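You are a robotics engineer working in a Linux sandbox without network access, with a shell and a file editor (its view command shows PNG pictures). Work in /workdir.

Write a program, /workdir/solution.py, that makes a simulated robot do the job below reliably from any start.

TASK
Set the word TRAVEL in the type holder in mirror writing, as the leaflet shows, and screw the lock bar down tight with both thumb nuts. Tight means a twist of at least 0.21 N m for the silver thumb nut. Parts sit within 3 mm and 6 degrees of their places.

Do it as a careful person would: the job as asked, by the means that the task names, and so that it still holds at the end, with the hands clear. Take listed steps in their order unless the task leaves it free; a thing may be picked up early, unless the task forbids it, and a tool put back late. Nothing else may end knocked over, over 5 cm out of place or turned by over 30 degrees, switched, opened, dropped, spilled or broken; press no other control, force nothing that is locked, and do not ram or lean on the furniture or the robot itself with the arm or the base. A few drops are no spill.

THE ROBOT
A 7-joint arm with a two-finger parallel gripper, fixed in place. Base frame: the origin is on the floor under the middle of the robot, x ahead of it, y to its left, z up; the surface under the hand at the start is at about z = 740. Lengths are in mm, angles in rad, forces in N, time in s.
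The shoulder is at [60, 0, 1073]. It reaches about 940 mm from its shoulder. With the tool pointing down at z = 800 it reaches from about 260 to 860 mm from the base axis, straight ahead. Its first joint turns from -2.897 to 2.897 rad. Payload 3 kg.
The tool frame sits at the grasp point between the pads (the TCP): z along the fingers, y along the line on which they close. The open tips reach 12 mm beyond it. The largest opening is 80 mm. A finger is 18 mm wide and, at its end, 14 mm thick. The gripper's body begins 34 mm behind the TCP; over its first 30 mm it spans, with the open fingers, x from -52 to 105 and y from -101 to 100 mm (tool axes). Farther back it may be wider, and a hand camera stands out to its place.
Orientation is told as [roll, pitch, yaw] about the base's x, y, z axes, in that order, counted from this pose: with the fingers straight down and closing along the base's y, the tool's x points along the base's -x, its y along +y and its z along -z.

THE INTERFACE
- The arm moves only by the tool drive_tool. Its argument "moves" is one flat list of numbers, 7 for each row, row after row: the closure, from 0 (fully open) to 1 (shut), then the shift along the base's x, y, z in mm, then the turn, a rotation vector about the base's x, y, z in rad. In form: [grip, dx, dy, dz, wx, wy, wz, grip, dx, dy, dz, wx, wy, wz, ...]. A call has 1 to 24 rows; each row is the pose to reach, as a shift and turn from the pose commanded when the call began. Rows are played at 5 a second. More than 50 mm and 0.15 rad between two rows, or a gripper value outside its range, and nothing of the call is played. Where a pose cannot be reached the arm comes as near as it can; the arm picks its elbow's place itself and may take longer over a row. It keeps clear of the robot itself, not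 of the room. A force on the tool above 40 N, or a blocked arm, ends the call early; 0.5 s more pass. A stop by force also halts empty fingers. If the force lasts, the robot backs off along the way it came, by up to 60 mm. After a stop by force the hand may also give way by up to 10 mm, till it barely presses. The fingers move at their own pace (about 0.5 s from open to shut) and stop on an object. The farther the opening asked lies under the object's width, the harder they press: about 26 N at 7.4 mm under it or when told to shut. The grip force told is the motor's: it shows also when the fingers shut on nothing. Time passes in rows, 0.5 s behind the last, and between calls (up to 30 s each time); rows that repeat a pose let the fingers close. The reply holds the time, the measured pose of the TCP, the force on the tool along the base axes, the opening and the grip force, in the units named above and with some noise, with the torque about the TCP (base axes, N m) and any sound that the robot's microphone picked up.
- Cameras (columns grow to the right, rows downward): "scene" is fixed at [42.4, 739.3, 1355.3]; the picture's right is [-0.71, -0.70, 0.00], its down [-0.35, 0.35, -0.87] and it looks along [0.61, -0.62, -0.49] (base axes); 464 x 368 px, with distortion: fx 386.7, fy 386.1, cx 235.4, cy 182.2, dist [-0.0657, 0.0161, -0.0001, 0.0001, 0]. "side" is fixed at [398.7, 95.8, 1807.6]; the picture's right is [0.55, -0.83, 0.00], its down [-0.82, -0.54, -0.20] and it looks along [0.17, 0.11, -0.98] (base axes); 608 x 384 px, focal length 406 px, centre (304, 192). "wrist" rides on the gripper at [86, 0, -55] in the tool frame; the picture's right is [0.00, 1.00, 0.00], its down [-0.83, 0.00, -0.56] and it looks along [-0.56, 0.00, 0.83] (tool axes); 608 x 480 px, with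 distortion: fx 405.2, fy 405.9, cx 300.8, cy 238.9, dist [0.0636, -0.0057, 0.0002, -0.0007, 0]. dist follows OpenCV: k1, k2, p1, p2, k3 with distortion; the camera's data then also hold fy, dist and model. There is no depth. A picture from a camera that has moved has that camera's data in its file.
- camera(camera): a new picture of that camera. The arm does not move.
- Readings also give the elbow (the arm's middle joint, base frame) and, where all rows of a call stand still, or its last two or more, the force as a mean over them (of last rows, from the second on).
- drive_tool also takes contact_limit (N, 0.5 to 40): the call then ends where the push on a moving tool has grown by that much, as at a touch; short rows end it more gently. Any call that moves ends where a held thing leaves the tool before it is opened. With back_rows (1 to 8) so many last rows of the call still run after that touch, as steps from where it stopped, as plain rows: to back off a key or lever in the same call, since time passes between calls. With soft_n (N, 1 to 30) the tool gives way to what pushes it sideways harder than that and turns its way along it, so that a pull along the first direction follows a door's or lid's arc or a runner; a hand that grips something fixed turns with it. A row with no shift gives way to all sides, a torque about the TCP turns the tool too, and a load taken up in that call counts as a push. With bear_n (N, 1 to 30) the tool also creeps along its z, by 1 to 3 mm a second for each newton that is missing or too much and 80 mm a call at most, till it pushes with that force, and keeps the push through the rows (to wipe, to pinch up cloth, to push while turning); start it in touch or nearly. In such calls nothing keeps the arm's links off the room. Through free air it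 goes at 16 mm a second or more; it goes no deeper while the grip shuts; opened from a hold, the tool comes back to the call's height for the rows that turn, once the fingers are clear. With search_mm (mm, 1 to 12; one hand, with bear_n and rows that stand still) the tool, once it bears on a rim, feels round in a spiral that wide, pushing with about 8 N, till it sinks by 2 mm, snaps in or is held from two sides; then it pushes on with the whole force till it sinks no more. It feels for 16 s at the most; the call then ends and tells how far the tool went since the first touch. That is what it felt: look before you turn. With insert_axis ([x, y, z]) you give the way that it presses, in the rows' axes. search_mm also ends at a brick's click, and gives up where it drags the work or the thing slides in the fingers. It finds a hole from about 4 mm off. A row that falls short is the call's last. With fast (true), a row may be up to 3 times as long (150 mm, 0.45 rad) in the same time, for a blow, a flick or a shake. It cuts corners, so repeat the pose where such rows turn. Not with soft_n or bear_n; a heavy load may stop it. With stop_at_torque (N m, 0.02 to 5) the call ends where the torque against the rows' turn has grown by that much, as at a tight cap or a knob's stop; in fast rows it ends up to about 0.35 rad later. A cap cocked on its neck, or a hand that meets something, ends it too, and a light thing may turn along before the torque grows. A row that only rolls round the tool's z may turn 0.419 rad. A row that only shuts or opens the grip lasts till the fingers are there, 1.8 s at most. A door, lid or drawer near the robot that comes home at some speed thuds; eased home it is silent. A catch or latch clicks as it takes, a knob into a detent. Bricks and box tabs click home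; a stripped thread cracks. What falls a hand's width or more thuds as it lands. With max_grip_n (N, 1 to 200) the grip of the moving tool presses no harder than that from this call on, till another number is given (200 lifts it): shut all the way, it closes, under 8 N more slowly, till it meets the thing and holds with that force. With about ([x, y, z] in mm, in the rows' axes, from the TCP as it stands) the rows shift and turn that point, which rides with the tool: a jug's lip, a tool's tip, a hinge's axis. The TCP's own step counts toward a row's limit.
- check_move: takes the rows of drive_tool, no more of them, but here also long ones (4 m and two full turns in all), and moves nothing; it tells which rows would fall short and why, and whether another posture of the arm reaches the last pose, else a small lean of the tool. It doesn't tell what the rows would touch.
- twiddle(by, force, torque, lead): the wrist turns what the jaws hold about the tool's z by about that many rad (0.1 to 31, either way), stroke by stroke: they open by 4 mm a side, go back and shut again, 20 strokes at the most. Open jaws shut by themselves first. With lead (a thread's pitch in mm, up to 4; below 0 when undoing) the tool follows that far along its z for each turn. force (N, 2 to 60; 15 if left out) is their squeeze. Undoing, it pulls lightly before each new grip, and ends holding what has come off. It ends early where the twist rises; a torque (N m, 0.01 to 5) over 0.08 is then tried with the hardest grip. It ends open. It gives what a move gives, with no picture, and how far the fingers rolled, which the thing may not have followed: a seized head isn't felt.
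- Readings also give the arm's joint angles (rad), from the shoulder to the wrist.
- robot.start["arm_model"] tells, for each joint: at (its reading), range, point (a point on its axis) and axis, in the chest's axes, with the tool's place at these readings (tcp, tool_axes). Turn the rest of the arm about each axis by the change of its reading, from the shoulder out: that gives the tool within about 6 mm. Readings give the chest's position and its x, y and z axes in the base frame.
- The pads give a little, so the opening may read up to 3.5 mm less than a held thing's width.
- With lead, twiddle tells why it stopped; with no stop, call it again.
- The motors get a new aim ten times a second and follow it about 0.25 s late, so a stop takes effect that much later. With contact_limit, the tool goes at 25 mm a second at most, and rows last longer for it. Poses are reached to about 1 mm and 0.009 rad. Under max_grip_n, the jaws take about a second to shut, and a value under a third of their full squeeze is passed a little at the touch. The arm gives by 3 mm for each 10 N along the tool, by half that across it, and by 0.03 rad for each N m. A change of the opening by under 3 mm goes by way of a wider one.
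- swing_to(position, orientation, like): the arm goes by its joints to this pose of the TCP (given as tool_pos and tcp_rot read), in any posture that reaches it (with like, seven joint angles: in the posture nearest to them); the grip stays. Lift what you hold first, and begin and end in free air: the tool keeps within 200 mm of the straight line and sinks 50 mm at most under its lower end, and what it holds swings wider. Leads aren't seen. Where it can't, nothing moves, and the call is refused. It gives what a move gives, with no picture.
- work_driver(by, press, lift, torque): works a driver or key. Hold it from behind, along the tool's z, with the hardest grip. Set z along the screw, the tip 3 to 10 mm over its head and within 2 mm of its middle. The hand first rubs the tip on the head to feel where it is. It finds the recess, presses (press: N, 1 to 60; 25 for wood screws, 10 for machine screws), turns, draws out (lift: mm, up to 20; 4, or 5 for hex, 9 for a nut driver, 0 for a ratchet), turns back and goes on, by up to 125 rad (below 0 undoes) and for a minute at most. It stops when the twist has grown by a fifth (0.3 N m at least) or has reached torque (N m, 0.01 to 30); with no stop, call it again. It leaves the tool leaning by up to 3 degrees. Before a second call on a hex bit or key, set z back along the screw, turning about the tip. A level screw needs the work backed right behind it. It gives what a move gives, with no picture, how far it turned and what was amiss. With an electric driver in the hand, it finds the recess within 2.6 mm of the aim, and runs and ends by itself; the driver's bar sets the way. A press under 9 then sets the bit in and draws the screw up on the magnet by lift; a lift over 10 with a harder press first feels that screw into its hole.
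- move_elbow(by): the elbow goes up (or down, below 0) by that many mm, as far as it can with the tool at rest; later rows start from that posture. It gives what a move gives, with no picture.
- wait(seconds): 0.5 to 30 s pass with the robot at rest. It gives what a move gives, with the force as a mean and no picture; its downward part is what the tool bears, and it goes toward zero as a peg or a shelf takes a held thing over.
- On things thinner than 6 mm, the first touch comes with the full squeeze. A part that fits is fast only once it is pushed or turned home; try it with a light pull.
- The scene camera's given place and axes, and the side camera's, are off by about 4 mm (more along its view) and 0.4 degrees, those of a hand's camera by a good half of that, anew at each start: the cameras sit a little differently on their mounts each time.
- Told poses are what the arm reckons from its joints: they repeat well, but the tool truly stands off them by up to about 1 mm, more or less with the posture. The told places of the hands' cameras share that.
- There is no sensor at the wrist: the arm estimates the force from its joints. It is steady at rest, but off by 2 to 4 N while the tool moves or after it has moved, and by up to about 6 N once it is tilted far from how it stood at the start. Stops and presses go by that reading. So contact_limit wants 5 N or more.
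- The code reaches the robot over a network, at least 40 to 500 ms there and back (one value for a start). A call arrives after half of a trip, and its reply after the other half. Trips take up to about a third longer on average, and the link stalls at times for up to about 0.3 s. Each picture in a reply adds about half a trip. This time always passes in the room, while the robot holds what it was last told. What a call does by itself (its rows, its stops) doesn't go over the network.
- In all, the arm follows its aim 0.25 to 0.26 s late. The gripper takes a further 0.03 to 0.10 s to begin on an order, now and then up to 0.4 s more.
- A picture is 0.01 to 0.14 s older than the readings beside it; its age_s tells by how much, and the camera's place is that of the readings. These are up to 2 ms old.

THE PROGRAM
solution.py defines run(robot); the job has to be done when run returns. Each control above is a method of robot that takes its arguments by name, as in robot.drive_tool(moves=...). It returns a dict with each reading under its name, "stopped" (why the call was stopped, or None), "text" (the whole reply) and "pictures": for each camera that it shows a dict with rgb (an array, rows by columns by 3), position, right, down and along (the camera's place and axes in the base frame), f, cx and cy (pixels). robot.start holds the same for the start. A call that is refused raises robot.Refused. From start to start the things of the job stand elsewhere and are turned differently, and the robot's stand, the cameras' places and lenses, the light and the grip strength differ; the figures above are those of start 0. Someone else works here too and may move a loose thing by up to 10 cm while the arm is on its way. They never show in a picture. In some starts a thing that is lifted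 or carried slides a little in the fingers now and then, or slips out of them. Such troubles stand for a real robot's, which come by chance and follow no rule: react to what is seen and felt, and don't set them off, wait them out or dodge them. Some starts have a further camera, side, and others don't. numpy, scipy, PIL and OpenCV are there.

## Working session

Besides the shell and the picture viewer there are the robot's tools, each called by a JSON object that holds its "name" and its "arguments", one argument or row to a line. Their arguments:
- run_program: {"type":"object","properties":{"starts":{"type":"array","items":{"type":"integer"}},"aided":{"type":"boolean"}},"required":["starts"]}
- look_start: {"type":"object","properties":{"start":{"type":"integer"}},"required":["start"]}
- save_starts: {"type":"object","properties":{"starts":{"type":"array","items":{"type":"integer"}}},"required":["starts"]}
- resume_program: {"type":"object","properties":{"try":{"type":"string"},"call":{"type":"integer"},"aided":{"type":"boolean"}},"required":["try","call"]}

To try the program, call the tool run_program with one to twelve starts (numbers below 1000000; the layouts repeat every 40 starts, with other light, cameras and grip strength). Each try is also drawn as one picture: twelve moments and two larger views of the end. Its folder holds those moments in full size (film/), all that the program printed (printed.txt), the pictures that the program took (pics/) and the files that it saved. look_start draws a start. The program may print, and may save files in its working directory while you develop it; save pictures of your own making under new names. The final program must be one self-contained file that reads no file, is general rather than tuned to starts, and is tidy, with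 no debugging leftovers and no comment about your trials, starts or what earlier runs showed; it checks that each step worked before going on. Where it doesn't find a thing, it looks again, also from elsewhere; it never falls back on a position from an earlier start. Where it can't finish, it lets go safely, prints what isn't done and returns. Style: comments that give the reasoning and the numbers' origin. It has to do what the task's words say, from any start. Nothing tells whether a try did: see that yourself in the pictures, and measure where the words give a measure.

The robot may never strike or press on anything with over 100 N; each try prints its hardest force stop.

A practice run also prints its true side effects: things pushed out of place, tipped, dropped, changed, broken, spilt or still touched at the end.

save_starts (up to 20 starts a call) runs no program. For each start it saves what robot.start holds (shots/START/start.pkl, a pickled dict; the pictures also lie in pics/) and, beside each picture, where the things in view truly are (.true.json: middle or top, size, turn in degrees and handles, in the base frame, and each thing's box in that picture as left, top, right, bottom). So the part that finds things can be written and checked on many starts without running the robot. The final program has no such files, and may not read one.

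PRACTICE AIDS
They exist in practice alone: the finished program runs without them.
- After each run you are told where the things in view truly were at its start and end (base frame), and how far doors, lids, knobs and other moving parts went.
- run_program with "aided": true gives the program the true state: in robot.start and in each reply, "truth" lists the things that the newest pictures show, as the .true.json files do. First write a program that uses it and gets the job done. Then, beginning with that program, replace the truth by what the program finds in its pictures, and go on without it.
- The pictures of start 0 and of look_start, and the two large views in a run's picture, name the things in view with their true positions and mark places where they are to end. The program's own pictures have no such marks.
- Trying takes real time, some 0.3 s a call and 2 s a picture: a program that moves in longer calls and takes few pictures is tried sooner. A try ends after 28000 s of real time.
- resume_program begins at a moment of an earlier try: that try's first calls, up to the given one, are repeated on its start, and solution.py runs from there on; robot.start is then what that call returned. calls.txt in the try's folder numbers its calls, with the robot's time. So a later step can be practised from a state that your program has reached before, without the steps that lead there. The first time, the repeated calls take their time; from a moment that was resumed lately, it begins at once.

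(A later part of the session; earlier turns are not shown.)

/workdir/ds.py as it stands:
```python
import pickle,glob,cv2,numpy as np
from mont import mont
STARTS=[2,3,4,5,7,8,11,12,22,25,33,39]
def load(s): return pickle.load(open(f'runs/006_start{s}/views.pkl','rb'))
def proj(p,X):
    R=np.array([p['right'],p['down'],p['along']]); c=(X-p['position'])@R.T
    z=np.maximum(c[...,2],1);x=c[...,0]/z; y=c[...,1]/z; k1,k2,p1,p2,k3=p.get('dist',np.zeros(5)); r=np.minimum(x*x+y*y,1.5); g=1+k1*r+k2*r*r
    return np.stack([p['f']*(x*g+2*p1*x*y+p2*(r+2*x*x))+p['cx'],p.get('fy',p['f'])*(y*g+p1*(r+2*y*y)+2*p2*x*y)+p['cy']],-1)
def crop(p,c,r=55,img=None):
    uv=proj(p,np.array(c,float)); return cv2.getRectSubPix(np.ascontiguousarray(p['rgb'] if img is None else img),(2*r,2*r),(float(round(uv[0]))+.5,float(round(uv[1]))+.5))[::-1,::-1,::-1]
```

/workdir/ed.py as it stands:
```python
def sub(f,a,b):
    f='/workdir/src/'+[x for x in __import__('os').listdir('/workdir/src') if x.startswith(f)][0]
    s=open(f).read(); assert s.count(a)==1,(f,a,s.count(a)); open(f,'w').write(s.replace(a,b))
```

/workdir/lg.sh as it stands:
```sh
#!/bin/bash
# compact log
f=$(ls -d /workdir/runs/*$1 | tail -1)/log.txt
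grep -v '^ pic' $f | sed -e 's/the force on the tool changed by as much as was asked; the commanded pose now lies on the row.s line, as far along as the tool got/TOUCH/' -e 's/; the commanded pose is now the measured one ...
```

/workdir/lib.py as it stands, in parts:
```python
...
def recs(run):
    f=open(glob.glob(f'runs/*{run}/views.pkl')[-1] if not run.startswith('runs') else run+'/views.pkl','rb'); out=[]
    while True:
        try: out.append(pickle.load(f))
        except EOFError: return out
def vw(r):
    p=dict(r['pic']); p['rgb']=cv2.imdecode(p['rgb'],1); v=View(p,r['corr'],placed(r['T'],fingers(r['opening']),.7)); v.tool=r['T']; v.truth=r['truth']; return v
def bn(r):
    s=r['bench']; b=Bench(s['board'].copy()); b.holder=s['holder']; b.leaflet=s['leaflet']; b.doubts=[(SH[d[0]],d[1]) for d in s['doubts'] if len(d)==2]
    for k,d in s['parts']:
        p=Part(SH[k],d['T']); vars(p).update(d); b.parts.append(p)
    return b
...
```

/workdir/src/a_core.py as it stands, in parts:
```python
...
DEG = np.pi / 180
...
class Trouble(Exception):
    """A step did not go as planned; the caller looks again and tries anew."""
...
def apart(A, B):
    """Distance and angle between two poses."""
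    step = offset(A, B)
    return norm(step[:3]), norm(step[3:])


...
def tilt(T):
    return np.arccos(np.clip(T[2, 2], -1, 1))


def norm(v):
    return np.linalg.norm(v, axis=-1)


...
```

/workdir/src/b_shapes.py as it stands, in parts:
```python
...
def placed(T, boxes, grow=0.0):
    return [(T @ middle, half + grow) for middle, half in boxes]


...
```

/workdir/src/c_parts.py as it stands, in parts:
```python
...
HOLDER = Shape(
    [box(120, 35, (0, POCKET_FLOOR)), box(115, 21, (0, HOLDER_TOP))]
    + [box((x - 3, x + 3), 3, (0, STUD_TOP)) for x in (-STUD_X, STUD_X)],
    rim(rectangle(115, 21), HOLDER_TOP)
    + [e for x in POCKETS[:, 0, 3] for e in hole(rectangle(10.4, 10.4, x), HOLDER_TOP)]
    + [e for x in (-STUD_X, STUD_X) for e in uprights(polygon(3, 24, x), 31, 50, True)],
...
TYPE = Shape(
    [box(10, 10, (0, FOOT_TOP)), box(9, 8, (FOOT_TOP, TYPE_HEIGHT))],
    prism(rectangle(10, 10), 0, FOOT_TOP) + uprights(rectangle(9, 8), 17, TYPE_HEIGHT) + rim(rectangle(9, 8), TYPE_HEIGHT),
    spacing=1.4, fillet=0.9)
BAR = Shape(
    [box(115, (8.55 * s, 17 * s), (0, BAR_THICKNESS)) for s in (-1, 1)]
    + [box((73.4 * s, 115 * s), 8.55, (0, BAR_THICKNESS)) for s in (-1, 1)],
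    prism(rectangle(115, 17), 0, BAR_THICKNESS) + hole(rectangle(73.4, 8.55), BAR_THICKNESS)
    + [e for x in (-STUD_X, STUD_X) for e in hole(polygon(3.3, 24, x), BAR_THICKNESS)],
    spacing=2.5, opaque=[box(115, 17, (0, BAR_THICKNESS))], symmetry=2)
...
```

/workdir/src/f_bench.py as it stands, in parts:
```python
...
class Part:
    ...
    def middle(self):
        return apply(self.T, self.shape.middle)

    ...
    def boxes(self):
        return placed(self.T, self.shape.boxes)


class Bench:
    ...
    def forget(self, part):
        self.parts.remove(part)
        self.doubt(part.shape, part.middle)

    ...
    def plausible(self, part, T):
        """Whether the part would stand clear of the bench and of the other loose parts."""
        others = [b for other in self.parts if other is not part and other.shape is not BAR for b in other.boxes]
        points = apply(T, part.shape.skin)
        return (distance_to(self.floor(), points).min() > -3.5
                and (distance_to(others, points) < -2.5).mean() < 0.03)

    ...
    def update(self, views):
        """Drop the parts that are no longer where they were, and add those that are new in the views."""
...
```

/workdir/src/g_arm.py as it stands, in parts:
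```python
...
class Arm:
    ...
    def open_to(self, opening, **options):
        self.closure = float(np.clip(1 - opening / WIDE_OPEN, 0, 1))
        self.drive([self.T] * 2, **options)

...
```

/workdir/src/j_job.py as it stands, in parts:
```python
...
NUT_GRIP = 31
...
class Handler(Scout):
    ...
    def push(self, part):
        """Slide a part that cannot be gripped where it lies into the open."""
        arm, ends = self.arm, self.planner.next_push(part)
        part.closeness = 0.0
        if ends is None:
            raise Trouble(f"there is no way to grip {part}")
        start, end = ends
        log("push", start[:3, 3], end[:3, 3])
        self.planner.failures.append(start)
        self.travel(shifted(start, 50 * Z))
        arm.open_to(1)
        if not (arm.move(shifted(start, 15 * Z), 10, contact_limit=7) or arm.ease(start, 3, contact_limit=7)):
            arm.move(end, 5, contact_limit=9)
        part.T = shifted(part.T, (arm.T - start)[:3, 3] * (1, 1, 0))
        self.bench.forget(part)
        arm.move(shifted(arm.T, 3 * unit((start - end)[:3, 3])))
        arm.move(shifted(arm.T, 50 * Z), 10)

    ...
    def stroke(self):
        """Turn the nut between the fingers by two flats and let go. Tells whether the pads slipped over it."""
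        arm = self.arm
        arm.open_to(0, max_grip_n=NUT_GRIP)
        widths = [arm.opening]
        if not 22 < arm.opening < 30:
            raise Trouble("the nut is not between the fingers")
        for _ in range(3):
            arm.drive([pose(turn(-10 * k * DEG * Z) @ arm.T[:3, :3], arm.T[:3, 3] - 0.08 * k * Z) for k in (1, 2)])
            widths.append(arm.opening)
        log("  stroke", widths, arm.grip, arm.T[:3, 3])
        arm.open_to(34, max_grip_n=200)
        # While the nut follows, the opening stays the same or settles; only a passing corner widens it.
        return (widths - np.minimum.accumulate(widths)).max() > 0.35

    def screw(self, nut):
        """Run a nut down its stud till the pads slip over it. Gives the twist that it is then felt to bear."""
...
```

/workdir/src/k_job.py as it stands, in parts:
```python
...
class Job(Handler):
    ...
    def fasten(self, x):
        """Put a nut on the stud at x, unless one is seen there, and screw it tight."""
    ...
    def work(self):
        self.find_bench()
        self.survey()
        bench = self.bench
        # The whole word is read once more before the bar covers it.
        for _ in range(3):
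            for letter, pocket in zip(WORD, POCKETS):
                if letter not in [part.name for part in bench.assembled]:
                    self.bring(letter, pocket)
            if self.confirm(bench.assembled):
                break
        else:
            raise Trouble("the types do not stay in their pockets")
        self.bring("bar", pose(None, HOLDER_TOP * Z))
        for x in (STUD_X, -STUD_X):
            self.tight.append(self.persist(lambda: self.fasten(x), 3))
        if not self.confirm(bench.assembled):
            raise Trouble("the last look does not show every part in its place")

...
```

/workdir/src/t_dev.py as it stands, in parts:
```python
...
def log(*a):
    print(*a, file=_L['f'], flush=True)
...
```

```bash
cd /workdir && ./lg.sh 032_start30 200 | grep -v "stroke\|update" | tail -95 | cut -c1-200
```

```text
==== bring E
plan 0.0s E@[570.7 307.3 768.4] t0 y67 s1.7 k 233 final at [ 0. 0. 32.5] lean 22->23 cost 0.3 [582.599 1.008 -0.568]
plan 0.0s E@[626.6 270.3 768.8] t0 y74 s2.6 k 233 final at [ 0. 0. 32.5] lean 23->23 cost 0.3 [602.829 1.003 -0.762]
hold [-1.973 0.541 -0.5 0. 0. -0. ] 0.74 opening 15.8
holder [-0.765 0.027 -0.599 0. -0. -0.001] 0.98
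 off [-0.138 0.409 0.071 0. -0.002 -0.003]
 down [-0.399 -0.091 0.179 0. -0.002 -0.003]
holder [-0.006 0.038 0.076 -0. -0. 0. ] 0.9
 in_place type E [-0.081 -0.351 1.517 0.002 0.004 0.01 ] 0.78 ('E', np.float64(2.7364790284986866))
==== bring L
plan 0.1s L@[ 537.7 -102.9 758.5] t0 y158 s1.6 k 1071 final at [ 0. 0. 32.5] lean 8->8 cost 0.1 [436.33 0.493 0.165]
hold [-0.29 -0.247 1.999 0. 0. 0. ] 0.85 opening 15.8
holder [-0.108 -0.073 0.364 0. 0. 0.001] 0.92
 off [ 0.535 -0.34 -0.245 -0.004 0.005 0.002]
 #174 drive_tool {'contact_limit': 5} | stopped in row 7: TOUCH | time: 296.9 ; tool_pos: [665.1, 180.4, 811.5] ; ft_force: [-2.8, -2.3, 1.0] ; torque: [0.05, 0.06, 0.03] ; gripper_width: 15.8 ; grasp
 down [ 1.921 -0.365 -13.073 -0.004 0.005 0.002]
 #175 drive_tool {'bear_n': 8, 'search_mm': 3, 'insert_axis': [0, 0, -1]} | stopped in row 5: it sank and bears again, or is held from two sides | time: 301.7 ; tool_pos: [665.0, 181.8, 796.0] ; ft_fo
 search [-1.49 -0.244 2.111 -0. -0.004 0.004]
holder [ 0.079 0.028 0.097 -0. -0. -0. ] 0.9
 in_place type L [-0.157 0.202 0.993 0.002 -0.001 -0.016] 0.63 ('L', np.float64(2.5082654514571954))
holder [ 0.07 0.001 0.01 -0. 0. 0. ] 0.91
 in_place type T [0. 0. 0. 0. 0. 0.] 0.0 (None, 0.0)
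 in_place type R [0. 0. 0. 0. 0. 0.] 0.0 (None, 0.0)
 in_place type A [ 0.207 -0.25 3.144 -0.005 0.001 0.003] 0.99 ('A', np.float64(4.295946514976774))
 in_place type V [ 0.507 0.457 -0.614 0.002 0.002 -0.003] 0.79 ('V', np.float64(3.610315590772706))
 in_place type E [ 0.378 -0.144 2.078 -0.003 0.002 0.014] 0.75 ('E', np.float64(3.083952224698496))
 in_place type L [-0.065 0.092 1.301 0.001 -0.001 -0.032] 0.63 ('L', np.float64(2.5154087778334446))
holder [-0.016 -0.252 -0.465 0. 0. 0. ] 0.91
 in_place type T [ 0.383 0.013 -0.43 0.001 0.001 0.006] 0.66 ('T', np.float64(1.8332437774254253))
 in_place type R [ 0.062 -0.224 -0.036 -0.001 -0.002 -0.002] 0.84 ('R', np.float64(1.8568459297214428))
 in_place type A [ 0.468 -0.264 0.52 -0. -0. 0.017] 0.71 ('A', np.float64(1.845060968410182))
==== bring bar
plan 0.1s bar@[775. 119.5 764.3] t0 y90 s0.0 k 340 final at [ 0. 0. 10.5] lean 0->0 cost 0.6 [643.773 0.795 -1.405]
hold [ 0.107 -0.325 0.568 0. 0.002 0. ] 0.56 opening 33.6
holder [ 1.088 0.154 0.319 -0. 0. -0.004] 0.82
 off [ 0.069 -0.548 -0.911 -0.007 -0.001 -0.002]
 #201 drive_tool {'contact_limit': 5} | stopped in row 7: TOUCH | time: 341.0 ; tool_pos: [665.5, 118.1, 812.0] ; ft_force: [-0.9, -2.2, 2.3] ; torque: [0.2, 0.24, -0.09] ; gripper_width: 33.6 ; grasp
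 down [ -0.003 -0.606 -21.512 0. -0. 0.007]
 #202 drive_tool {'bear_n': 8, 'search_mm': 3, 'insert_axis': [0, 0, -1]} | stopped in row 5: it sank and bears again, or is held from two sides | time: 348.6 ; tool_pos: [664.6, 117.8, 804.3] ; ft_fo
 search [ 0.321 0.279 -13.811 0.012 -0.012 -0.004]
 #203 drive_tool {'contact_limit': 6} | stopped in row 4: TOUCH | time: 350.1 ; tool_pos: [664.9, 117.8, 804.1] ; ft_force: [-1.8, -1.3, 2.1] ; torque: [0.0, 0.2, -0.13] ; gripper_width: 33.6 ; grasp_
 on [ 0.323 -0.021 -13.611 0.012 -0.01 -0.004]
hold [-0.431 0.187 0.186 0.001 0.001 -0.004] 0.45 opening 33.6
holder [-0.289 -0.041 0.018 0. 0. 0.001] 0.93
 off [-0.08 -0.001 0.191 0.001 0.004 -0. ]
 #211 drive_tool {'contact_limit': 5} | stopped in row 15: TOUCH | time: 362.5 ; tool_pos: [665.2, 118.6, 800.9] ; ft_force: [-0.5, -2.0, 2.5] ; torque: [-0.06, 0.1, -0.13] ; gripper_width: 33.6 ; gra
 down [ -0.625 -0.168 -10.207 -0.001 0.008 0.002]
 #212 drive_tool {'bear_n': 8, 'search_mm': 3, 'insert_axis': [0, 0, -1]} | stopped in row 5: it sank and bears again, or is held from two sides | time: 365.4 ; tool_pos: [664.5, 118.5, 792.1] ; ft_fo
 search [-0.486 0.506 -1.405 0.003 0.009 -0.005]
holder [-0.484 -0.087 -0.136 0. 0. 0.005] 0.91
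 in_place the bar [ 0.17 -0.175 -0.475 -0. 0.005 0. ] 0.99 
==== bring nut
plan 0.4s nut@[585.9 82.3 756.5] t0 y8 s0.0 k 96 final at [ 0. 0. 14.5] lean 0->0 cost 1.3 [455.839 0.359 0.02 ]
hold [-0.414 -0.081 -0.533 0.002 -0. -0. ] 0.84 opening 27.4
holder [ 0.242 0.002 -0.186 -0. -0. 0.001] 0.89
 off [ 0.064 0.096 -0.261 -0.005 0.002 -0.003]
 #233 drive_tool {'contact_limit': 5} | stopped in row 5: TOUCH | time: 396.2 ; tool_pos: [665.0, 19.3, 815.2] ; ft_force: [-2.4, -1.7, 1.9] ; torque: [0.06, 0.15, -0.07] ; gripper_width: 27.4 ; grasp
 down [ 0.384 0.395 -9.557 -0.005 0.002 -0.003]
 #234 drive_tool {'bear_n': 8, 'search_mm': 3, 'insert_axis': [0, 0, -1]} | stopped in row 5: it sank and bears again, or is held from two sides | time: 402.8 ; tool_pos: [663.4, 19.9, 805.4] ; ft_for
 search [ 0.964 -1.309 0.226 -0.006 0.005 -0.002]
holder [-0.681 -0.487 -0.002 -0. 0. -0.007] 0.98
 in_place the nut [-0.228 0.021 0.233 0. -0.003 -0.004] 0.97 
 #483 twiddle {'by': 1.0471975511965976, 'force': 60, 'torque': 0.28} | None | time: 775.3 ; tool_pos: [663.7, 20.0, 800.9] ; ft_force: [-2.0, -1.7, 0.3] ; mean force: [-2.09, -1.29, -0.13] ; torque: 
 #486 twiddle {'by': 1.0471975511965976, 'force': 60, 'torque': 0.25} | the twist at the wrist rose to the torque asked for | time: 790.7 ; tool_pos: [663.7, 19.1, 801.2] ; ft_force: [-1.9, -2.1, 1.4]
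holder [ 1.217 0.528 -0.212 -0. 0. -0.003] 0.94
 in_place the nut [ 0.16 -0.322 0.17 0.001 0.002 0.226] 0.89 
==== bring nut
plan 0.3s nut@[838.6 34.1 756.8] t0 y45 s0.0 k 2016 final at [ 0. 0. 14.5] lean 0->0 cost 2.3 [698.813 0.997 0.301]
hold [ 0.019 -0.125 0.164 -0. 0. -0. ] 0.88 opening 27.2
holder [-0.173 -0.492 0.533 0. -0. -0.005] 0.83
 off [ 0.183 0.155 0.017 -0.002 -0.001 0.002]
 #507 drive_tool {'contact_limit': 5} | stopped in row 11: TOUCH | time: 823.2 ; tool_pos: [665.9, 219.2, 806.2] ; ft_force: [-1.3, -0.9, 0.1] ; torque: [0.08, 0.26, -0.12] ; gripper_width: 27.4 ; gra
 down [ 0.667 0.315 0.316 -0.002 0.001 0.002]
holder [-0.364 0.369 -0.236 0. -0. 0.002] 0.81
 in_place the nut [-0.219 -0.089 0.238 0. -0.002 -0.006] 0.97 
 #756 twiddle {'by': 1.0471975511965976, 'force': 60, 'torque': 0.28} | the twist at the wrist rose to the torque asked for | time: 1199.3 ; tool_pos: [670.0, 220.0, 801.1] ; ft_force: [0.2, -3.1, 1.0
holder [-7.286 0.838 -0.285 -0. -0. -0.004] 0.88
 in_place the nut [ 0.431 0.282 -0.373 -0. 0.003 0.212] 0.86 
holder [ 0.004 0.003 0.015 -0. 0. 0. ] 0.88
 in_place type T [0. 0. 0. 0. 0. 0.] 0.0 (None, 0.0)
 in_place type R [0. 0. 0. 0. 0. 0.] 0.0 (None, 0.0)
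 in_place type A [0. 0. 0. 0. 0. 0.] 0.0 (None, 0.0)
 in_place type V [ 0.015 0.227 0.853 -0.002 0.001 -0.01 ] 0.85 (None, 0.0)
 in_place type E [ 0.072 0.403 1.209 -0.003 0.001 -0.011] 0.67 ('E', np.float64(3.691370282650557))
 in_place type L [ 0.021 0.256 1.041 -0.002 -0. -0.004] 0.69 ('L', np.float64(3.0463411876886286))
 in_place the bar [ 0.108 -0.046 -0.183 -0.001 -0.003 0.003] 0.96 
 in_place the nut [0. 0. 0. 0. 0. 0.] 0.0 
 in_place the nut [ 0.423 0.287 -0.379 -0. 0.003 0.214] 0.86 
holder [ 0.115 0.06 0.032 0. 0. -0. ] 0.89
 in_place type T [ 0.096 0.101 -0.106 0.001 0.001 -0.018] 0.68 ('T', np.float64(1.825083470551869))
 in_place type R [-0.06 -0.085 0.429 0.001 -0. 0. ] 0.87 ('R', np.float64(1.8423478872706436))
 in_place type A [ 0.54 -0.083 0.124 0.002 -0. -0.005] 0.74 ('A', np.float64(1.8186729862828963))
 in_place type V [ 0.788 0.262 -0.504 0.001 0.003 -0.005] 0.7 ('V', np.float64(1.7589937556554007))
 in_place the nut [-0.099 -0.159 -0.145 0.002 -0.002 0.325] 0.91 
END cpu 53.023749937
```

View /workdir/runs/032_start30/film.png

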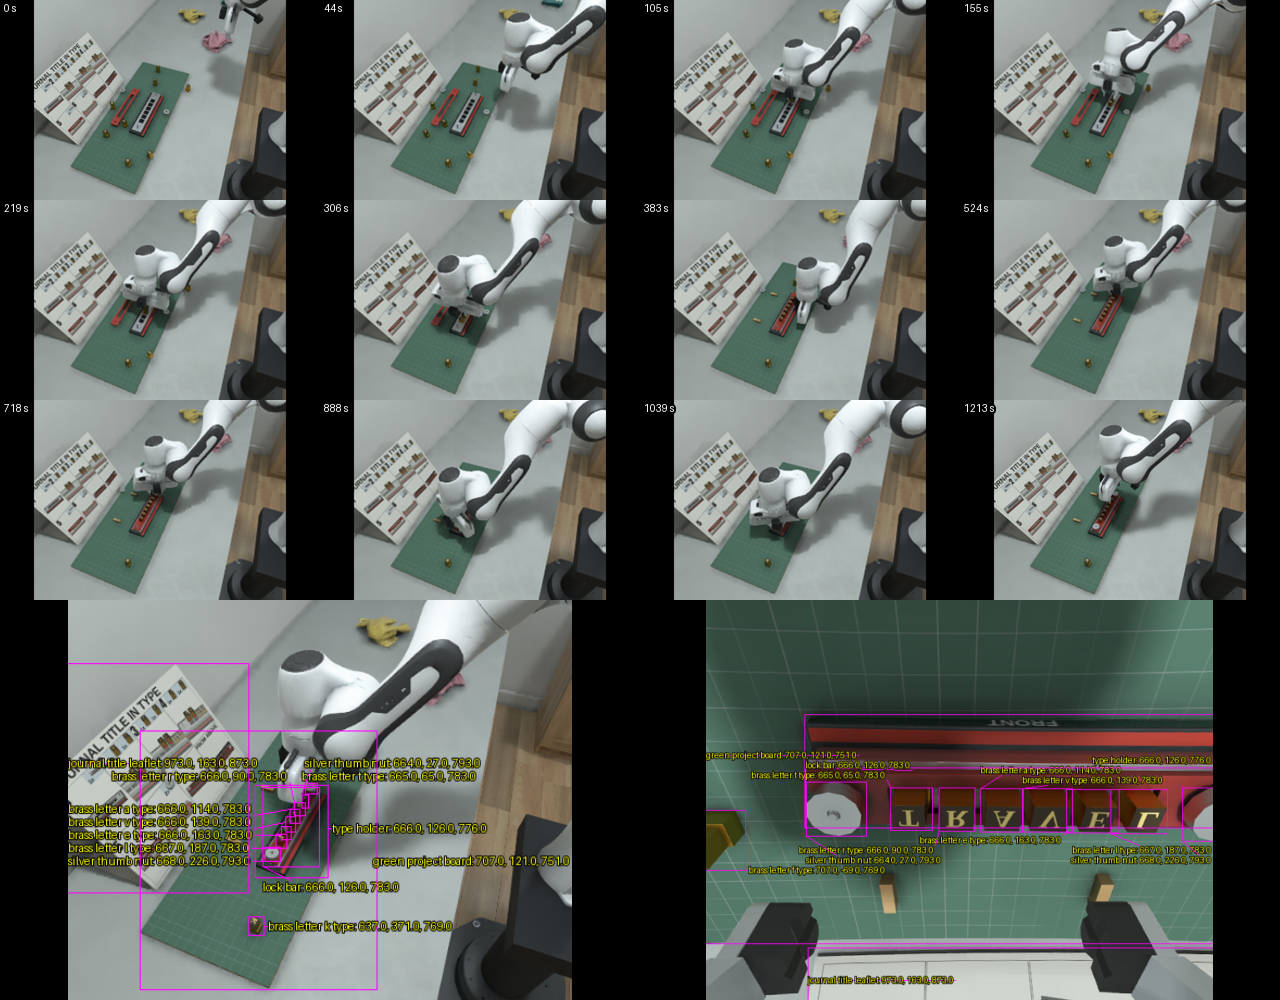

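```bash
cd /workdir && ./lg.sh 032_start30 260 | grep "stroke\|twiddle" | tail -44 | cut -c1-420; cat src/g_arm.py; cat src/t_dev.py
```

```text
 stroke [26.4, 27.2, 25.8, 27.4] 25.0 [663.6 19.2 800.6]
 #483 twiddle {'by': 1.0471975511965976, 'force': 60, 'torque': 0.28} | None | time: 775.3 ; tool_pos: [663.7, 20.0, 800.9] ; ft_force: [-2.0, -1.7, 0.3] ; mean force: [-2.09, -1.29, -0.13] ; torque: [0.08, 0.17, -0.21] ; gripper_width: 41.2 ; grasp_force: 0.1
 #486 twiddle {'by': 1.0471975511965976, 'force': 60, 'torque': 0.25} | the twist at the wrist rose to the torque asked for | time: 790.7 ; tool_pos: [663.7, 19.1, 801.2] ; ft_force: [-1.9, -2.1, 1.4] ; mean force: [-1.95, -2.32, 1.28] ; torque: [0.12, -0.02, 
 stroke [27.4, 27.4, 27.4, 27.4] 24.8 [665.3 219.2 801.4]
 stroke [26.0, 26.0, 25.5, 25.5] 24.7 [665.4 219.4 801.2]
 stroke [27.0, 27.0, 27.0, 27.0] 24.9 [665.2 218.5 801.4]
 stroke [27.0, 27.0, 27.0, 27.0] 25.1 [665.2 218.9 800.5]
 stroke [25.5, 25.5, 25.5, 25.5] 25.3 [664.6 218.6 800.8]
 stroke [27.0, 27.0, 27.0, 27.0] 25.1 [664.8 218.7 801.3]
 stroke [27.0, 27.0, 27.0, 27.0] 25.2 [664.5 218.4 800.8]
 stroke [25.5, 25.5, 25.5, 25.5] 25.7 [664.7 218.3 800.2]
 stroke [27.2, 27.0, 27.0, 27.0] 25.0 [665.8 218.6 800.8]
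 stroke [27.2, 27.2, 27.2, 27.2] 25.7 [665.9 219.2 801.3]
 stroke [25.5, 25.5, 25.5, 25.5] 25.2 [666. 219. 800.2]
 stroke [27.2, 27.2, 27.2, 27.2] 25.0 [665.6 218.7 801. ]
 stroke [27.0, 27.0, 27.0, 27.0] 25.1 [665.4 218.4 800. ]
 stroke [25.6, 25.6, 25.6, 25.6] 24.9 [665.8 218.9 800.7]
 stroke [27.2, 27.2, 27.2, 27.2] 24.9 [665.7 219.1 800.5]
 stroke [27.0, 27.0, 27.0, 27.0] 25.1 [665.6 218.6 800.8]
 stroke [25.6, 25.6, 25.6, 25.6] 24.9 [665.6 218.6 801. ]
 stroke [27.2, 27.2, 27.2, 27.2] 25.2 [665.6 218.1 800.3]
 stroke [27.2, 27.2, 27.2, 27.2] 25.8 [666. 218.8 800.6]
 stroke [25.6, 25.6, 25.6, 25.6] 25.2 [666. 218.8 801. ]
 stroke [27.2, 27.2, 27.2, 27.2] 25.0 [666.1 218.9 800.7]
 stroke [27.2, 27.2, 27.2, 27.2] 25.8 [666. 218.8 800.5]
 stroke [25.6, 25.6, 25.6, 25.6] 24.5 [666. 218.7 801.1]
 stroke [27.2, 27.2, 27.2, 27.2] 24.7 [665.9 219. 800.6]
 stroke [27.0, 27.0, 27.0, 27.0] 25.1 [665.4 218.9 800.3]
 stroke [25.6, 25.6, 25.6, 25.6] 25.3 [665.2 218.5 801.2]
 stroke [27.4, 27.4, 27.4, 27.4] 25.0 [665.3 218.6 800.3]
 stroke [26.8, 26.8, 26.8, 26.8] 24.5 [665.6 218.8 801.3]
 stroke [25.6, 25.6, 25.6, 25.6] 25.1 [666.1 218.8 800.2]
 stroke [27.2, 27.2, 27.2, 27.2] 25.1 [665.9 218.9 800.8]
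 stroke [27.0, 27.0, 27.0, 27.0] 25.2 [666.1 218.7 800.8]
 stroke [25.5, 25.5, 25.5, 25.5] 25.2 [666.2 219.2 800.9]
 stroke [27.0, 27.0, 27.0, 27.0] 24.3 [666.1 218.9 800.5]
 stroke [27.0, 27.0, 27.0, 27.0] 25.4 [665.7 218.7 801.1]
 stroke [25.5, 25.5, 25.5, 25.5] 25.0 [665.1 218.4 800.5]
 stroke [27.2, 27.2, 27.0, 25.5] 25.3 [666. 219.7 800.2]
 stroke [27.2, 25.5, 25.5, 25.5] 24.6 [664.9 218. 800.9]
 stroke [27.0, 25.5, 25.5, 26.4] 24.9 [665.8 219.6 800.9]
 stroke [25.8, 26.8, 25.6, 22.6] 25.1 [665.2 212.4 800.7]
 stroke [26.2, 26.8, 27.0, 26.2] 25.4 [667.8 222.1 801.1]
 #756 twiddle {'by': 1.0471975511965976, 'force': 60, 'torque': 0.28} | the twist at the wrist rose to the torque asked for | time: 1199.3 ; tool_pos: [670.0, 220.0, 801.1] ; ft_force: [0.2, -3.1, 1.0] ; mean force: [0.04, -2.78, 0.94] ; torque: [0.3, 0.23, -0


# ---------------------------------------------------------------- the arm

# Link lengths, from the joints' axes in the arm's model.
UPPER_ARM, FOREARM, FOREARM_KINK, WRIST_BACK, WRIST_ASIDE = 326.6, 392.8, 0.21, 207.0, 88.0
WIDE_OPEN = 80.0


class Arm:
    """Moves the tool and keeps its last readings."""

    def __init__(self, robot):
        self.robot = robot
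        model = robot.start["arm_model"]
        self.shoulder = np.add(robot.start["chest position"], model["point"][0])
        self.roll_range = np.array(model["range"][6])
        self.note(robot.start)
        self.closure = float(np.clip(1 - self.opening / WIDE_OPEN, 0, 1))

    def note(self, reply):
        self.T = pose(Rotation.from_euler("xyz", reply["tcp_rot"]).as_matrix() @ DOWN, reply["tool_pos"])
        self.opening, self.grip = reply["gripper_width"], reply["grasp_force"]
        return reply

    def outward(self, position, z):
        """The way from the shoulder to the wrist's end, split into its parts along and across the tool."""
        way = position - WRIST_BACK * z - self.shoulder
        along = (way * z).sum(-1)
        return along, way - along[..., None] * z

    def posture(self, poses):
        """The span from shoulder to wrist and the last two joints' angles, with the elbow up."""
        x, y, z, position = np.moveaxis(poses[..., :3, :], -1, 0)
        along, out = self.outward(position, z)
        across = norm(out) - WRIST_ASIDE
        span = np.hypot(along, across)
        corner = np.arccos(np.clip((FOREARM ** 2 + span ** 2 - UPPER_ARM ** 2) / (2 * FOREARM * span), -1, 1))
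        roll = wrapped(np.arctan2((out * y).sum(-1), -(out * x).sum(-1)), self.roll_range.mean())
        return span, np.arctan2(across, along) - corner - FOREARM_KINK, roll

    def strain(self, poses):
        """A cost that grows toward the arm's limits and with the tool's lean; infinite beyond them."""
        span, bend, roll = self.posture(poses)
        spare = np.ptp(self.roll_range) / 2 - abs(roll - self.roll_range.mean())
        lean = np.arccos(np.clip(-poses[..., 2, 2], -1, 1))
        cost = (6 * ramp(span, 685, 715) ** 2 + 2 * ramp(-bend, -0.35, -0.1) + 2 * ramp(-spare, -0.45, -0.2)
                + (lean / (45 * DEG)) ** 2 + 4 * ramp(lean, 55 * DEG, 68 * DEG))
        return np.where((span > 280) & (span < 715) & (bend > 0.1) & (spare > 0.2) & (lean < 68 * DEG), cost, np.inf)

    def line(self, A, B, step=35.0):
        """Rows from A to B. The roll goes the way round that the last joint's range allows."""
        first, last = self.posture(np.array([A, B]))[2]
        distance, angle = apart(A, B)
        count = int(max(distance / step, max(angle, abs(last - first) + distance / 600) / 0.1)) + 1
        poses = []
        for share in np.arange(1, count + 1) / count:
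            z, position = (A + share * (B - A))[:3, 2:].T
            z, roll = unit(z), first + share * (last - first)
            out = unit(self.outward(position, z)[1])
            x = -np.cos(roll) * out - np.sin(roll) * np.cross(z, out)
            poses.append(pose(np.c_[x, np.cross(z, x), z], position))
        return poses

    def drive(self, poses, **options):
        """Play poses as rows. Gives the reason if the robot stopped early."""
        start = self.T
        for k in range(0, len(poses), 24):
            rows = [np.r_[self.closure, T[:3, 3] - start[:3, 3], turn_vector(T[:3, :3] @ start[:3, :3].T)]
                    for T in poses[k:k + 24]]
            stopped = self.note(self.robot.drive_tool(moves=np.ravel(rows).tolist(), **options))["stopped"]
            if stopped:
                return stopped
            start = poses[k + len(rows) - 1]
        return None

    def move(self, T, step=35.0, **options):
        return self.drive(self.line(self.T, T, step), **options)

    def ease(self, T, step=10.0, **options):
        """Go to a pose's height and roll, but only half way across: joint friction makes small corrections overshoot."""
        aim = nudged(self.T, offset(self.T, T) * (0.5, 0.5, 0.5, 0.5, 0.5, 1))
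        aim[2, 3] = T[2, 3]
        return self.move(aim, step, **options)

    def open_to(self, opening, **options):
        self.closure = float(np.clip(1 - opening / WIDE_OPEN, 0, 1))
        self.drive([self.T] * 2, **options)

    def put_down(self):
        """The last resort for letting go: sink till something bears the load, open a little and rise."""
        self.move(shifted(self.T, (BENCH_Z - self.T[2, 3]) * Z), 2, contact_limit=6)
        self.open_to(self.opening + 8)
        self.move(shifted(self.T, 80 * Z), 10)

    def rest(self):
        return self.note(self.robot.wait(seconds=0.5))


import pickle, time, traceback, zlib
np.set_printoptions(precision=3, suppress=True, linewidth=200)
_L = {}
def log(*a):
    print(*a, file=_L['f'], flush=True)
def _desc(p): return f"{p.name}@{p.middle.round(1)} t{tilt(p.T)/DEG:.0f} y{heading(p.T)/DEG:.0f} s{p.sharpness:.1f}"
class _Robot:
    def __init__(s, r):
        s._r = r; s.start = r.start; s.Refused = r.Refused; s.n = 0
        if 'scene' not in r.start['pictures']:
            a = Arm(r); a.move(shifted(a.T, (1000 - a.T[2, 3]) * Z))
            s.start = {**r.start, **a.rest(), 'pictures': {c: r.camera(camera=c)['pictures'][c] for c in ('scene', 'wrist')}}
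    def __getattr__(s, name):
        def call(**kw):
            s.n += 1
            d = getattr(s._r, name)(**kw)
            k = {a: b for a, b in kw.items() if a != 'moves'}
            if name == 'twiddle' or 'bear_n' in kw or d['stopped']:
                log(f'  #{s.n}', name, k, '|', d['stopped'], '|', ' ; '.join(l for l in d['text'].split('\n') if not l.startswith(('chest', 'elbow', 'joint', 'tcp_rot', 'stopped'))))
            if 'joint angles' in d: print(s.n, name, k, d['time'], d['tool_pos'], d['tcp_rot'], d['ft_force'], d['torque'], d['gripper_width'], d['grasp_force'], d['joint angles'], d['elbow'], file=_L['c'], flush=True)
            if name == 'camera': _L['pic'] = d
            return d
        return call
def _wrap(cls, name, after=None, before=None):
    f = getattr(cls, name)
    def g(self, *a, **k):
        if before: before(self, *a, **k)
        t = time.process_time()
        try: r = f(self, *a, **k)
        except Trouble as e:
            if not getattr(e, 'logged', 0): log('TROUBLE in', name, e); e.logged = 1
            raise
        if after: after(self, r, time.process_time() - t, *a, **k)
        return r
    setattr(cls, name, g)
def _pic(self, v, t):
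    v.n = _L['n']; _L['n'] += 1
    p = dict(_L['pic']['pictures']['wrist']); p['rgb'] = cv2.imencode('.png', np.asarray(p['rgb']))[1]
    b = self.bench
    st = b and dict(board=b.board, holder=b.holder, leaflet=b.leaflet, doubts=[([TYPE, NUT, BAR].index(s), d) for s, d in b.doubts], parts=[([TYPE, NUT, BAR].index(q.shape), {k: x for k, x in vars(q).items() if k not in ('shape', 'views')}) for q in b.parts])
    pickle.dump(dict(pic=p, T=self.arm.T, opening=self.arm.opening, corr=self.correction, truth=_L['pic'].get('truth'), bench=st, held=self.held and ([TYPE, NUT, BAR].index(self.held.shape), self.held.name, self.hold)), _L['v']); _L['v'].flush()
    log(f' pic {v.n} #{self.robot.n}')
_wrap(Scout, 'picture', _pic)
def _upd0(self, *a, **k): _L['was'] = {id(p): (p, _desc(p)) for p in self.parts}
def _upd(self, r, t, views, *a, **k):
    was = _L['was']
    log(f' update {[v.n for v in views]} {t:.1f}s', [('' if id(p) in was else '+') + _desc(p) for p in self.parts if was.get(id(p), (0, 0))[1] != _desc(p)], ['-' + d for p, d in was.values() if p not in self.parts], 'doubts', [('TNB'[[TYPE, NUT, BAR].index(s)], *d.round().astype(int).tolist()) for s, d in self.doubts])
_wrap(Bench, 'update', _upd, _upd0)
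def _nm(self, r, t, part, *a):
    if r is None: log('plan NONE', _desc(part)); return
    G = GRASPS[part.shape].poses[r[0]]; T = part.T @ G
    log(f'plan {t:.1f}s', _desc(part), 'k', r[0], 'final' if r[2] else f'REST {r[1][:3, 3].round()} t{tilt(r[1])/DEG:.0f}', 'at', G[:3, 3], 'lean %.0f->%.0f' % (180 - tilt(T) / DEG, 180 - tilt(r[1] @ G) / DEG), 'cost %.1f' % self.grasp_costs(part, part.T)[r[0]], np.array(self.arm.posture(T)))
_wrap(Planner, 'next_move', _nm)
for _n in ('survey', 'inspect'): _wrap(Scout, _n, None, lambda self, *a, _n=_n, **k: log(_n))
for _n in ('travel', 'look', 'locate'): _wrap(Scout, _n)
_wrap(Scout, 'find_bench', lambda self, r, t: log('corr', offset(np.eye(4), self.correction), 'holder', self.bench.holder[:3, 3], heading(self.bench.holder) / DEG))
_wrap(Job, 'bring', None, lambda self, name, *a: log('==== bring', name))
_run = run
def run(robot):
    _L.update(f=open('log.txt', 'w'), c=open('moves.txt', 'w'), v=open('views.pkl', 'wb'), n=0)
    try: _run(_Robot(robot))
    except Exception:
        log(traceback.format_exc()); print(traceback.format_exc()[-400:])
    log('END cpu', time.process_time())
```

```bash
cd /workdir && cat > q.py <<'E'
import re,glob,numpy as np
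for f in sorted(glob.glob('runs/0[23][0289]_*/log.txt')):
    if f<'runs/028': continue
    W=[];P=[]
    for l in open(f):
        m=re.match(r'\s+stroke \[(.*?)\] (\S+) \[(.*?)\]',l)
        if m: W.append([float(x) for x in m[1].split(',')]);P.append([float(x) for x in m[3].split()])
    if not W: continue
    W=np.array(W);P=np.array(P);d=np.linalg.norm(np.diff(P[:,:2],axis=0),axis=1);d=d[d<100]
    print(f[5:-8],len(W),np.sort(W.min(1))[:3],W.max(),np.sort(d)[-3:].round(1))
E
python q.py
```

```text
028_start0 79 [25.4 25.4 25.4] 27.3 [1.  1.2 1.5]
028_start10 81 [25.5 25.5 25.5] 27.2 [0.9 0.9 1.1]
028_start13 84 [25.5 25.5 25.5] 27.5 [1.3 2.4 4.4]
028_start14 80 [25.2 25.4 25.4] 27.3 [1.2 1.2 1.3]
028_start2 80 [25.3 25.3 25.3] 27.4 [1.2 1.2 1.3]
028_start21 80 [25.3 25.3 25.5] 27.4 [1.  1.1 1.3]
028_start39 80 [25.4 25.4 25.4] 27.1 [0.7 0.7 0.8]
028_start7 80 [25.4 25.4 25.4] 27.2 [0.9 0.9 1. ]
028_start9 80 [25.3 25.3 25.3] 27.2 [1.1 1.2 2.6]
029_start11 82 [25.5 25.5 25.5] 27.3 [1.7 2.4 3.6]
029_start15 80 [25.3 25.3 25.3] 27.2 [1.  1.  1.2]
029_start19 79 [25.4 25.4 25.4] 27.3 [0.9 0.9 1.2]
029_start22 80 [25.2 25.4 25.4] 27.4 [0.9 0.9 1.4]
029_start24 79 [25.3 25.5 25.5] 27.2 [0.9 1.3 1.3]
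029_start26 80 [25.3 25.3 25.3] 27.4 [0.9 1.  1. ]
029_start27 80 [25.3 25.3 25.3] 27.2 [0.8 0.8 0.9]
029_start28 81 [25.4 25.4 25.4] 27.2 [1.1 1.1 1.1]
029_start8 80 [25.5 25.5 25.5] 27.3 [1.  1.1 1.2]
030_start12 81 [25.5 25.5 25.5] 27.4 [1.1 1.1 1.2]
030_start16 80 [25.4 25.4 25.4] 27.4 [0.9 0.9 1.4]
030_start18 81 [25.4 25.4 25.4] 27.2 [1.1 1.2 1.5]
030_start34 80 [25.2 25.2 25.2] 27.3 [1.3 1.5 1.8]
030_start35 80 [25.4 25.4 25.4] 27.4 [0.9 0.9 1. ]
030_start4 80 [25.3 25.3 25.3] 27.3 [1.1 1.3 1.3]
032_start17 80 [25.4 25.4 25.4] 27.2 [0.9 1.1 1.1]
032_start20 80 [25.4 25.4 25.4] 27.3 [1.4 1.4 1.5]
032_start23 80 [25.4 25.4 25.4] 27.2 [0.9 0.9 0.9]
032_start29 80 [25.4 25.4 25.4] 27.1 [0.9 1.  1. ]
032_start30 80 [22.6 25.3 25.5] 27.4 [ 2.   7.2 10. ]
032_start31 80 [25.3 25.3 25.3] 27.2 [1.  1.3 2. ]
032_start32 88 [25.5 25.5 25.5] 27.2 [1.1 1.1 1.2]
032_start33 80 [25.2 25.4 25.4] 27.2 [1.2 1.3 1.4]
032_start36 81 [25.5 25.5 25.5] 27.3 [0.8 0.8 1. ]
032_start37 80 [25.4 25.4 25.4] 26.9 [0.9 1.1 1.2]
```

```bash
cd /workdir && cat > q.py <<'E'
from ed import sub
sub('f_','''        """Whether the part would stand clear of the bench and of the other loose parts."""
        others = [b for other in self.parts if other is not part and other.shape is not BAR for b in other.boxes]
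''','''        """Whether the part would stand clear of the bench, the holder and the other loose parts."""
        others = [b for other in self.parts if other is not part and other.shape is not BAR for b in other.boxes]
        others += placed(self.holder, HOLDER.boxes[:1 if part.shape is TYPE else 2])  # the second box has the pockets
''')
sub('j_','''        part.closeness = 0.0
        if ends is None:
            raise''','''        if ends is None:
            self.bench.forget(part)  # it may have been misjudged
            raise''')
sub('j_','''        arm.open_to(0, max_grip_n=NUT_GRIP)
        widths = [arm.opening]
''','''        arm.open_to(0, max_grip_n=NUT_GRIP)
        begun, widths = arm.T, [arm.opening]
''')
sub('j_','''        log("  stroke", widths, arm.grip, arm.T[:3, 3])
        arm.open_to(34, max_grip_n=200)
''','''        log("  stroke", widths, arm.grip, arm.T[:3, 3])
        # A nut that rolls off the pads' edge shoves hand and holder apart.
        if min(widths) < 24.5 or apart(begun, arm.T)[0] > 3:
            raise Trouble("the nut slid sideways between the fingers")
        arm.open_to(34, max_grip_n=200)
''')
sub('k_','self.fasten(x), 3))','self.fasten(x), 5))')
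E
python q.py; cat src/b_shapes.py | sed -n 1,123p
```

```text
# ---------------------------------------------------------------- shapes

def box(xs, ys, zs):
    """A box as (pose of its middle, half sizes); one number stands for the span from -it to it."""
    low, high = np.array([(-s, s) if np.isscalar(s) else s for s in (xs, ys, zs)], float).T
    return pose(None, (low + high) / 2), abs(high - low) / 2


def placed(T, boxes, grow=0.0):
    return [(T @ middle, half + grow) for middle, half in boxes]


def distance_to(boxes, points):
    """Distance from each point to the nearest box, below zero inside one."""
    nearest = np.full(points.shape[:-1], np.inf)
    for middle, half in boxes:
        out = abs(local(middle, points)) - half
        nearest = np.minimum(nearest, norm(np.maximum(out, 0)) + np.minimum(out.max(-1), 0))
    return nearest


def hidden(boxes, points, eye):
    """Which points have a box between them and the eye."""
    result = np.zeros(points.shape[:-1], bool)
    for middle, half in boxes:
        start = local(middle, eye)
        ray = local(middle, points) - start + 1e-9
        a, b = (-half - start) / ray, (half - start) / ray
        enter, leave = np.minimum(a, b).max(-1), np.maximum(a, b).min(-1)
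        result |= (enter < leave) & (enter < 1) & (leave > 0)
    return result


def stacked(boxes):
    return tuple(np.array(column) for column in zip(*boxes))


def clearances(frames, halves, obstacles, enough=15.0):
    """For each row of boxes, the gap to the nearest obstacle, by the separating axis test."""
    halves = np.broadcast_to(halves, frames.shape[:2] + (3,))
    middles, radii = frames[..., :3, 3].copy(), norm(halves)
    gaps = np.full(frames.shape[:2], enough)
    for middle, half in obstacles:
        near = (distance_to([(middle, half)], middles) - radii < enough) & (gaps.min(1, keepdims=True) > 0)
        seen = inverse(middle) @ frames[near]
        own = seen[:, :3, :3].transpose(0, 2, 1)
        crossed = unit(np.cross(own[:, :, None], np.eye(3)).reshape(-1, 9, 3))
        axes = np.concatenate([own, np.broadcast_to(np.eye(3), own.shape), crossed], 1)
        along = abs(axes @ seen[:, :3])
        split = along[..., 3] - (along[..., :3] * halves[near][:, None]).sum(2) - abs(axes) @ half
        gaps[near] = np.minimum(gaps[near], split.max(1))
    return gaps.min(1)


def room(poses, boxes, obstacles, enough=15.0):
    """The clearance of one set of boxes at each of many poses."""
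    frames, halves = stacked(boxes)
    return clearances(np.reshape(poses, (-1, 1, 4, 4)) @ frames, halves, obstacles, enough)


def skin(boxes, spacing):
    """Points spread over the surfaces of boxes, corners and edges included."""
    clouds = []
    for middle, half in boxes:
        ticks = [np.linspace(-1, 1, int(2 * h / spacing) + 2) for h in half]
        points = np.array(list(itertools.product(*ticks)))
        clouds.append(apply(middle, points[abs(points).max(1) == 1] * half))
    return np.concatenate(clouds)


def rectangle(half_x, half_y, x=0.0):
    return np.array([(-1, -1), (1, -1), (1, 1), (-1, 1)]) * (half_x, half_y) + (x, 0)


def polygon(radius, sides, x=0.0):
    angles = (np.arange(sides) + 0.5) * 2 * np.pi / sides
    return radius * np.c_[np.cos(angles), np.sin(angles)] + (x, 0)


def rim(outline, z, up=1):
    """Edges round a level face, as (end, end, normal, normal, seen only in outline)."""
    corners = np.c_[outline, np.full(len(outline), z)]
    return [(a, b, up * Z, unit(np.cross(b - a, Z)), False)
            for a, b in zip(corners, np.roll(corners, -1, 0))]


def hole(outline, z, up=1):
    return [(a, b, face, face, False) for a, b, face, _, _ in rim(outline, z, up)]


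def uprights(outline, low, high, rounded=False):
    sides = rim(outline, low)
    return [(after[0], after[0] + (high - low) * Z, before[3], after[3], rounded)
            for before, after in zip(sides[-1:] + sides[:-1], sides)]


def prism(outline, low, high, rounded=False):
    return rim(outline, low, -1) + uprights(outline, low, high, rounded) + rim(outline, high)


def placed_edges(T, edges):
    return [(apply(T, a), apply(T, b), T[:3, :3] @ first, T[:3, :3] @ second, rounded)
            for a, b, first, second, rounded in edges]


class Shape:
    """Boxes that a thing fills, boxes that surely hide what is behind, and points on its edges."""

    def __init__(self, boxes, edges, spacing, opaque=None, symmetry=1, fillet=0.0, play=0.0):
        self.boxes, self.edges, self.fillet = boxes, edges, fillet
        self.play = play  # how far an edge may rightly stand off the model
        self.twins = [pose(turn(2 * np.pi * k / symmetry * Z)) for k in range(symmetry)]
        self.opaque = boxes if opaque is None else opaque
        rows = []
        for a, b, first, second, rounded in edges:
            count = max(1, round(norm(b - a) / spacing))
            rows += [(a + (b - a) * (k + 1) / (count + 1), unit(b - a), first, second, rounded)
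                     for k in range(count)]
        self.points, self.tangents, self.first, self.second, self.rounded = map(np.array, zip(*rows))
        self.skin = skin(boxes, 6)
        self.middle = (self.skin.min(0) + self.skin.max(0)) / 2
```

```bash
cd /workdir && cat > q.py <<'E'
from ed import sub
sub('j_','''        # A nut that rolls off the pads' edge shoves hand and holder apart.
        if min(widths) < 24.5 or apart(begun, arm.T)[0] > 3:
            raise Trouble("the nut slid sideways between the fingers")
        arm.open_to(34, max_grip_n=200)
''','''        arm.open_to(34, max_grip_n=200)
        # A nut that rolls off the pads' edge shoves hand and holder apart.
        if min(widths) < 24.5 or apart(begun, arm.T)[0] > 3:
            raise Trouble("the nut slid sideways between the fingers")
''')
E
python q.py; cat lib.py; cat > q2.py <<'E'
from lib import *
R=recs('032_start38')
b=bn(R[12]); b.parts=[]
vs=[vw(R[k]) for k in range(5,13)]
b.leaflet=bn(R[13]).leaflet; b.board=bn(R[13]).board
b.update(vs)
for p in b.parts: print(p.name,p.middle.round(1),round(tilt(p.T)/DEG))
E
python q2.py
```

```text
import glob
for f in sorted(glob.glob('src/[a-m]_*.py')): exec(compile(open(f).read(),f,'exec'))
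from ds import *
import time,json,sys
np.set_printoptions(precision=2,suppress=True,linewidth=170)
def truepose(t): return pose(turn(Z*t['yaw']*DEG),[*t['centre'][:2],t['foot_top_z'][0]])
def mk(v,corr=np.eye(4)):
    d=v[2]; T=pose(Rotation.from_euler('xyz',d['tcp_rot']).as_matrix()@DOWN,d['tool_pos'])
    w=View(v[1],corr,fingers=placed(T,fingers(d['gripper_width']),1.5)); w.tool=T; w.truth=v[3]; w.tag=v[0]; return w
def draw(view,shape,T,bl=(),s=2,im=None):
    m=match_edges(shape,T,view,bl,1.5)
    if im is None: im=cv2.resize(np.clip(view.rgb*1.3,0,255).astype('u1')[...,::-1],None,fx=s,fy=s,interpolation=cv2.INTER_CUBIC)
    for p,w,e in zip(view.project(apply(T,m[0])),m[3],misses(m,T,view)):
        cv2.circle(im,tuple(int(x) for x in (p+.5)*s*16-8),14,(0,255,0) if w>.5 and abs(e)<1 else (255,0,255),-1,cv2.LINE_AA,4)
    return im
def compare(bench,truth):
    out=[];used=set()
    for t in truth:
        sh=TYPE if 'letter' in t['name'] else NUT if 'nut' in t['name'] else BAR if 'lock bar' in t['name'] else None
        if sh is None: continue
        nm=t['name'][13].upper() if sh is TYPE else t['name'][-3:]
        c=[p for p in bench.of(sh) if norm(p.middle-t['centre'])<15]
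        if not c: out.append(f'MISSING {nm}({t["tilt"]})'); continue
        p=min(c,key=lambda p:norm(p.middle-t['centre'])); used.add(p); e=norm(p.middle-t['centre']); dt=tilt(p.T)/DEG-t['tilt']
        per={TYPE:360,NUT:30,BAR:180}[sh]; dy=(heading(p.T)/DEG-t['yaw']+per/2)%per-per/2 if t['tilt']<3 and p.name else 0
        if e>2.2 or abs(dt)>4 or abs(dy)>4 or p.name!=nm: out.append(f'{nm}({t["tilt"]})->{p.name} e{e:.1f} t{dt:.0f} y{dy:.0f}')
    out+=[f'EXTRA {p.name} {p.middle.round()}' for p in bench.parts if p not in used]
    return out+[f'doubt{SH.index(s)} {d.round()}' for s,d in bench.doubts]
def log(*a): print(*a)
SH=[TYPE,NUT,BAR]
def recs(run):
    f=open(glob.glob(f'runs/*{run}/views.pkl')[-1] if not run.startswith('runs') else run+'/views.pkl','rb'); out=[]
    while True:
        try: out.append(pickle.load(f))
        except EOFError: return out
def vw(r):
    p=dict(r['pic']); p['rgb']=cv2.imdecode(p['rgb'],1); v=View(p,r['corr'],placed(r['T'],fingers(r['opening']),.7)); v.tool=r['T']; v.truth=r['truth']; return v
def bn(r):
    s=r['bench']; b=Bench(s['board'].copy()); b.holder=s['holder']; b.leaflet=s['leaflet']; b.doubts=[(SH[d[0]],d[1]) for d in s['doubts'] if len(d)==2]
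    for k,d in s['parts']:
        p=Part(SH[k],d['T']); vars(p).update(d); b.parts.append(p)
    return b
def around(v,im,c,r,s=2):
    uv=(v.project(np.array(c,float))+.5)*s; return cv2.getRectSubPix(im,(2*r,2*r),(float(round(uv[0]))+.5,float(round(uv[1]))+.5))[::-1,::-1]

class FakeRobot:
    def __init__(s,n=1): s.start=pickle.load(open(f'shots/{n}/start.pkl','rb'))
def pl(r,n=1):
    a=Arm(FakeRobot(n)); a.T=r['T']; a.opening=r['opening']; b=bn(r); return a,b,Planner(a,b)
bar [775.   69.8 765.2] 0
A [665.2 -90.3 768.9] 0
T [637.8 252.7 769.1] 0
L [ 657.2 -243.2  769.2] 0
F [ 704.9 -120.4  769.1] 0
R [585.8 -67.4 769. ] 0
E [539.1  42.6 759.3] 0
None [566.7 -10.9 769.3] 0
K [634.6 319.7 769.3] 0
nut [803.8 -81.1 757.3] 0
nut [579.6 134.5 757.2] 0
```

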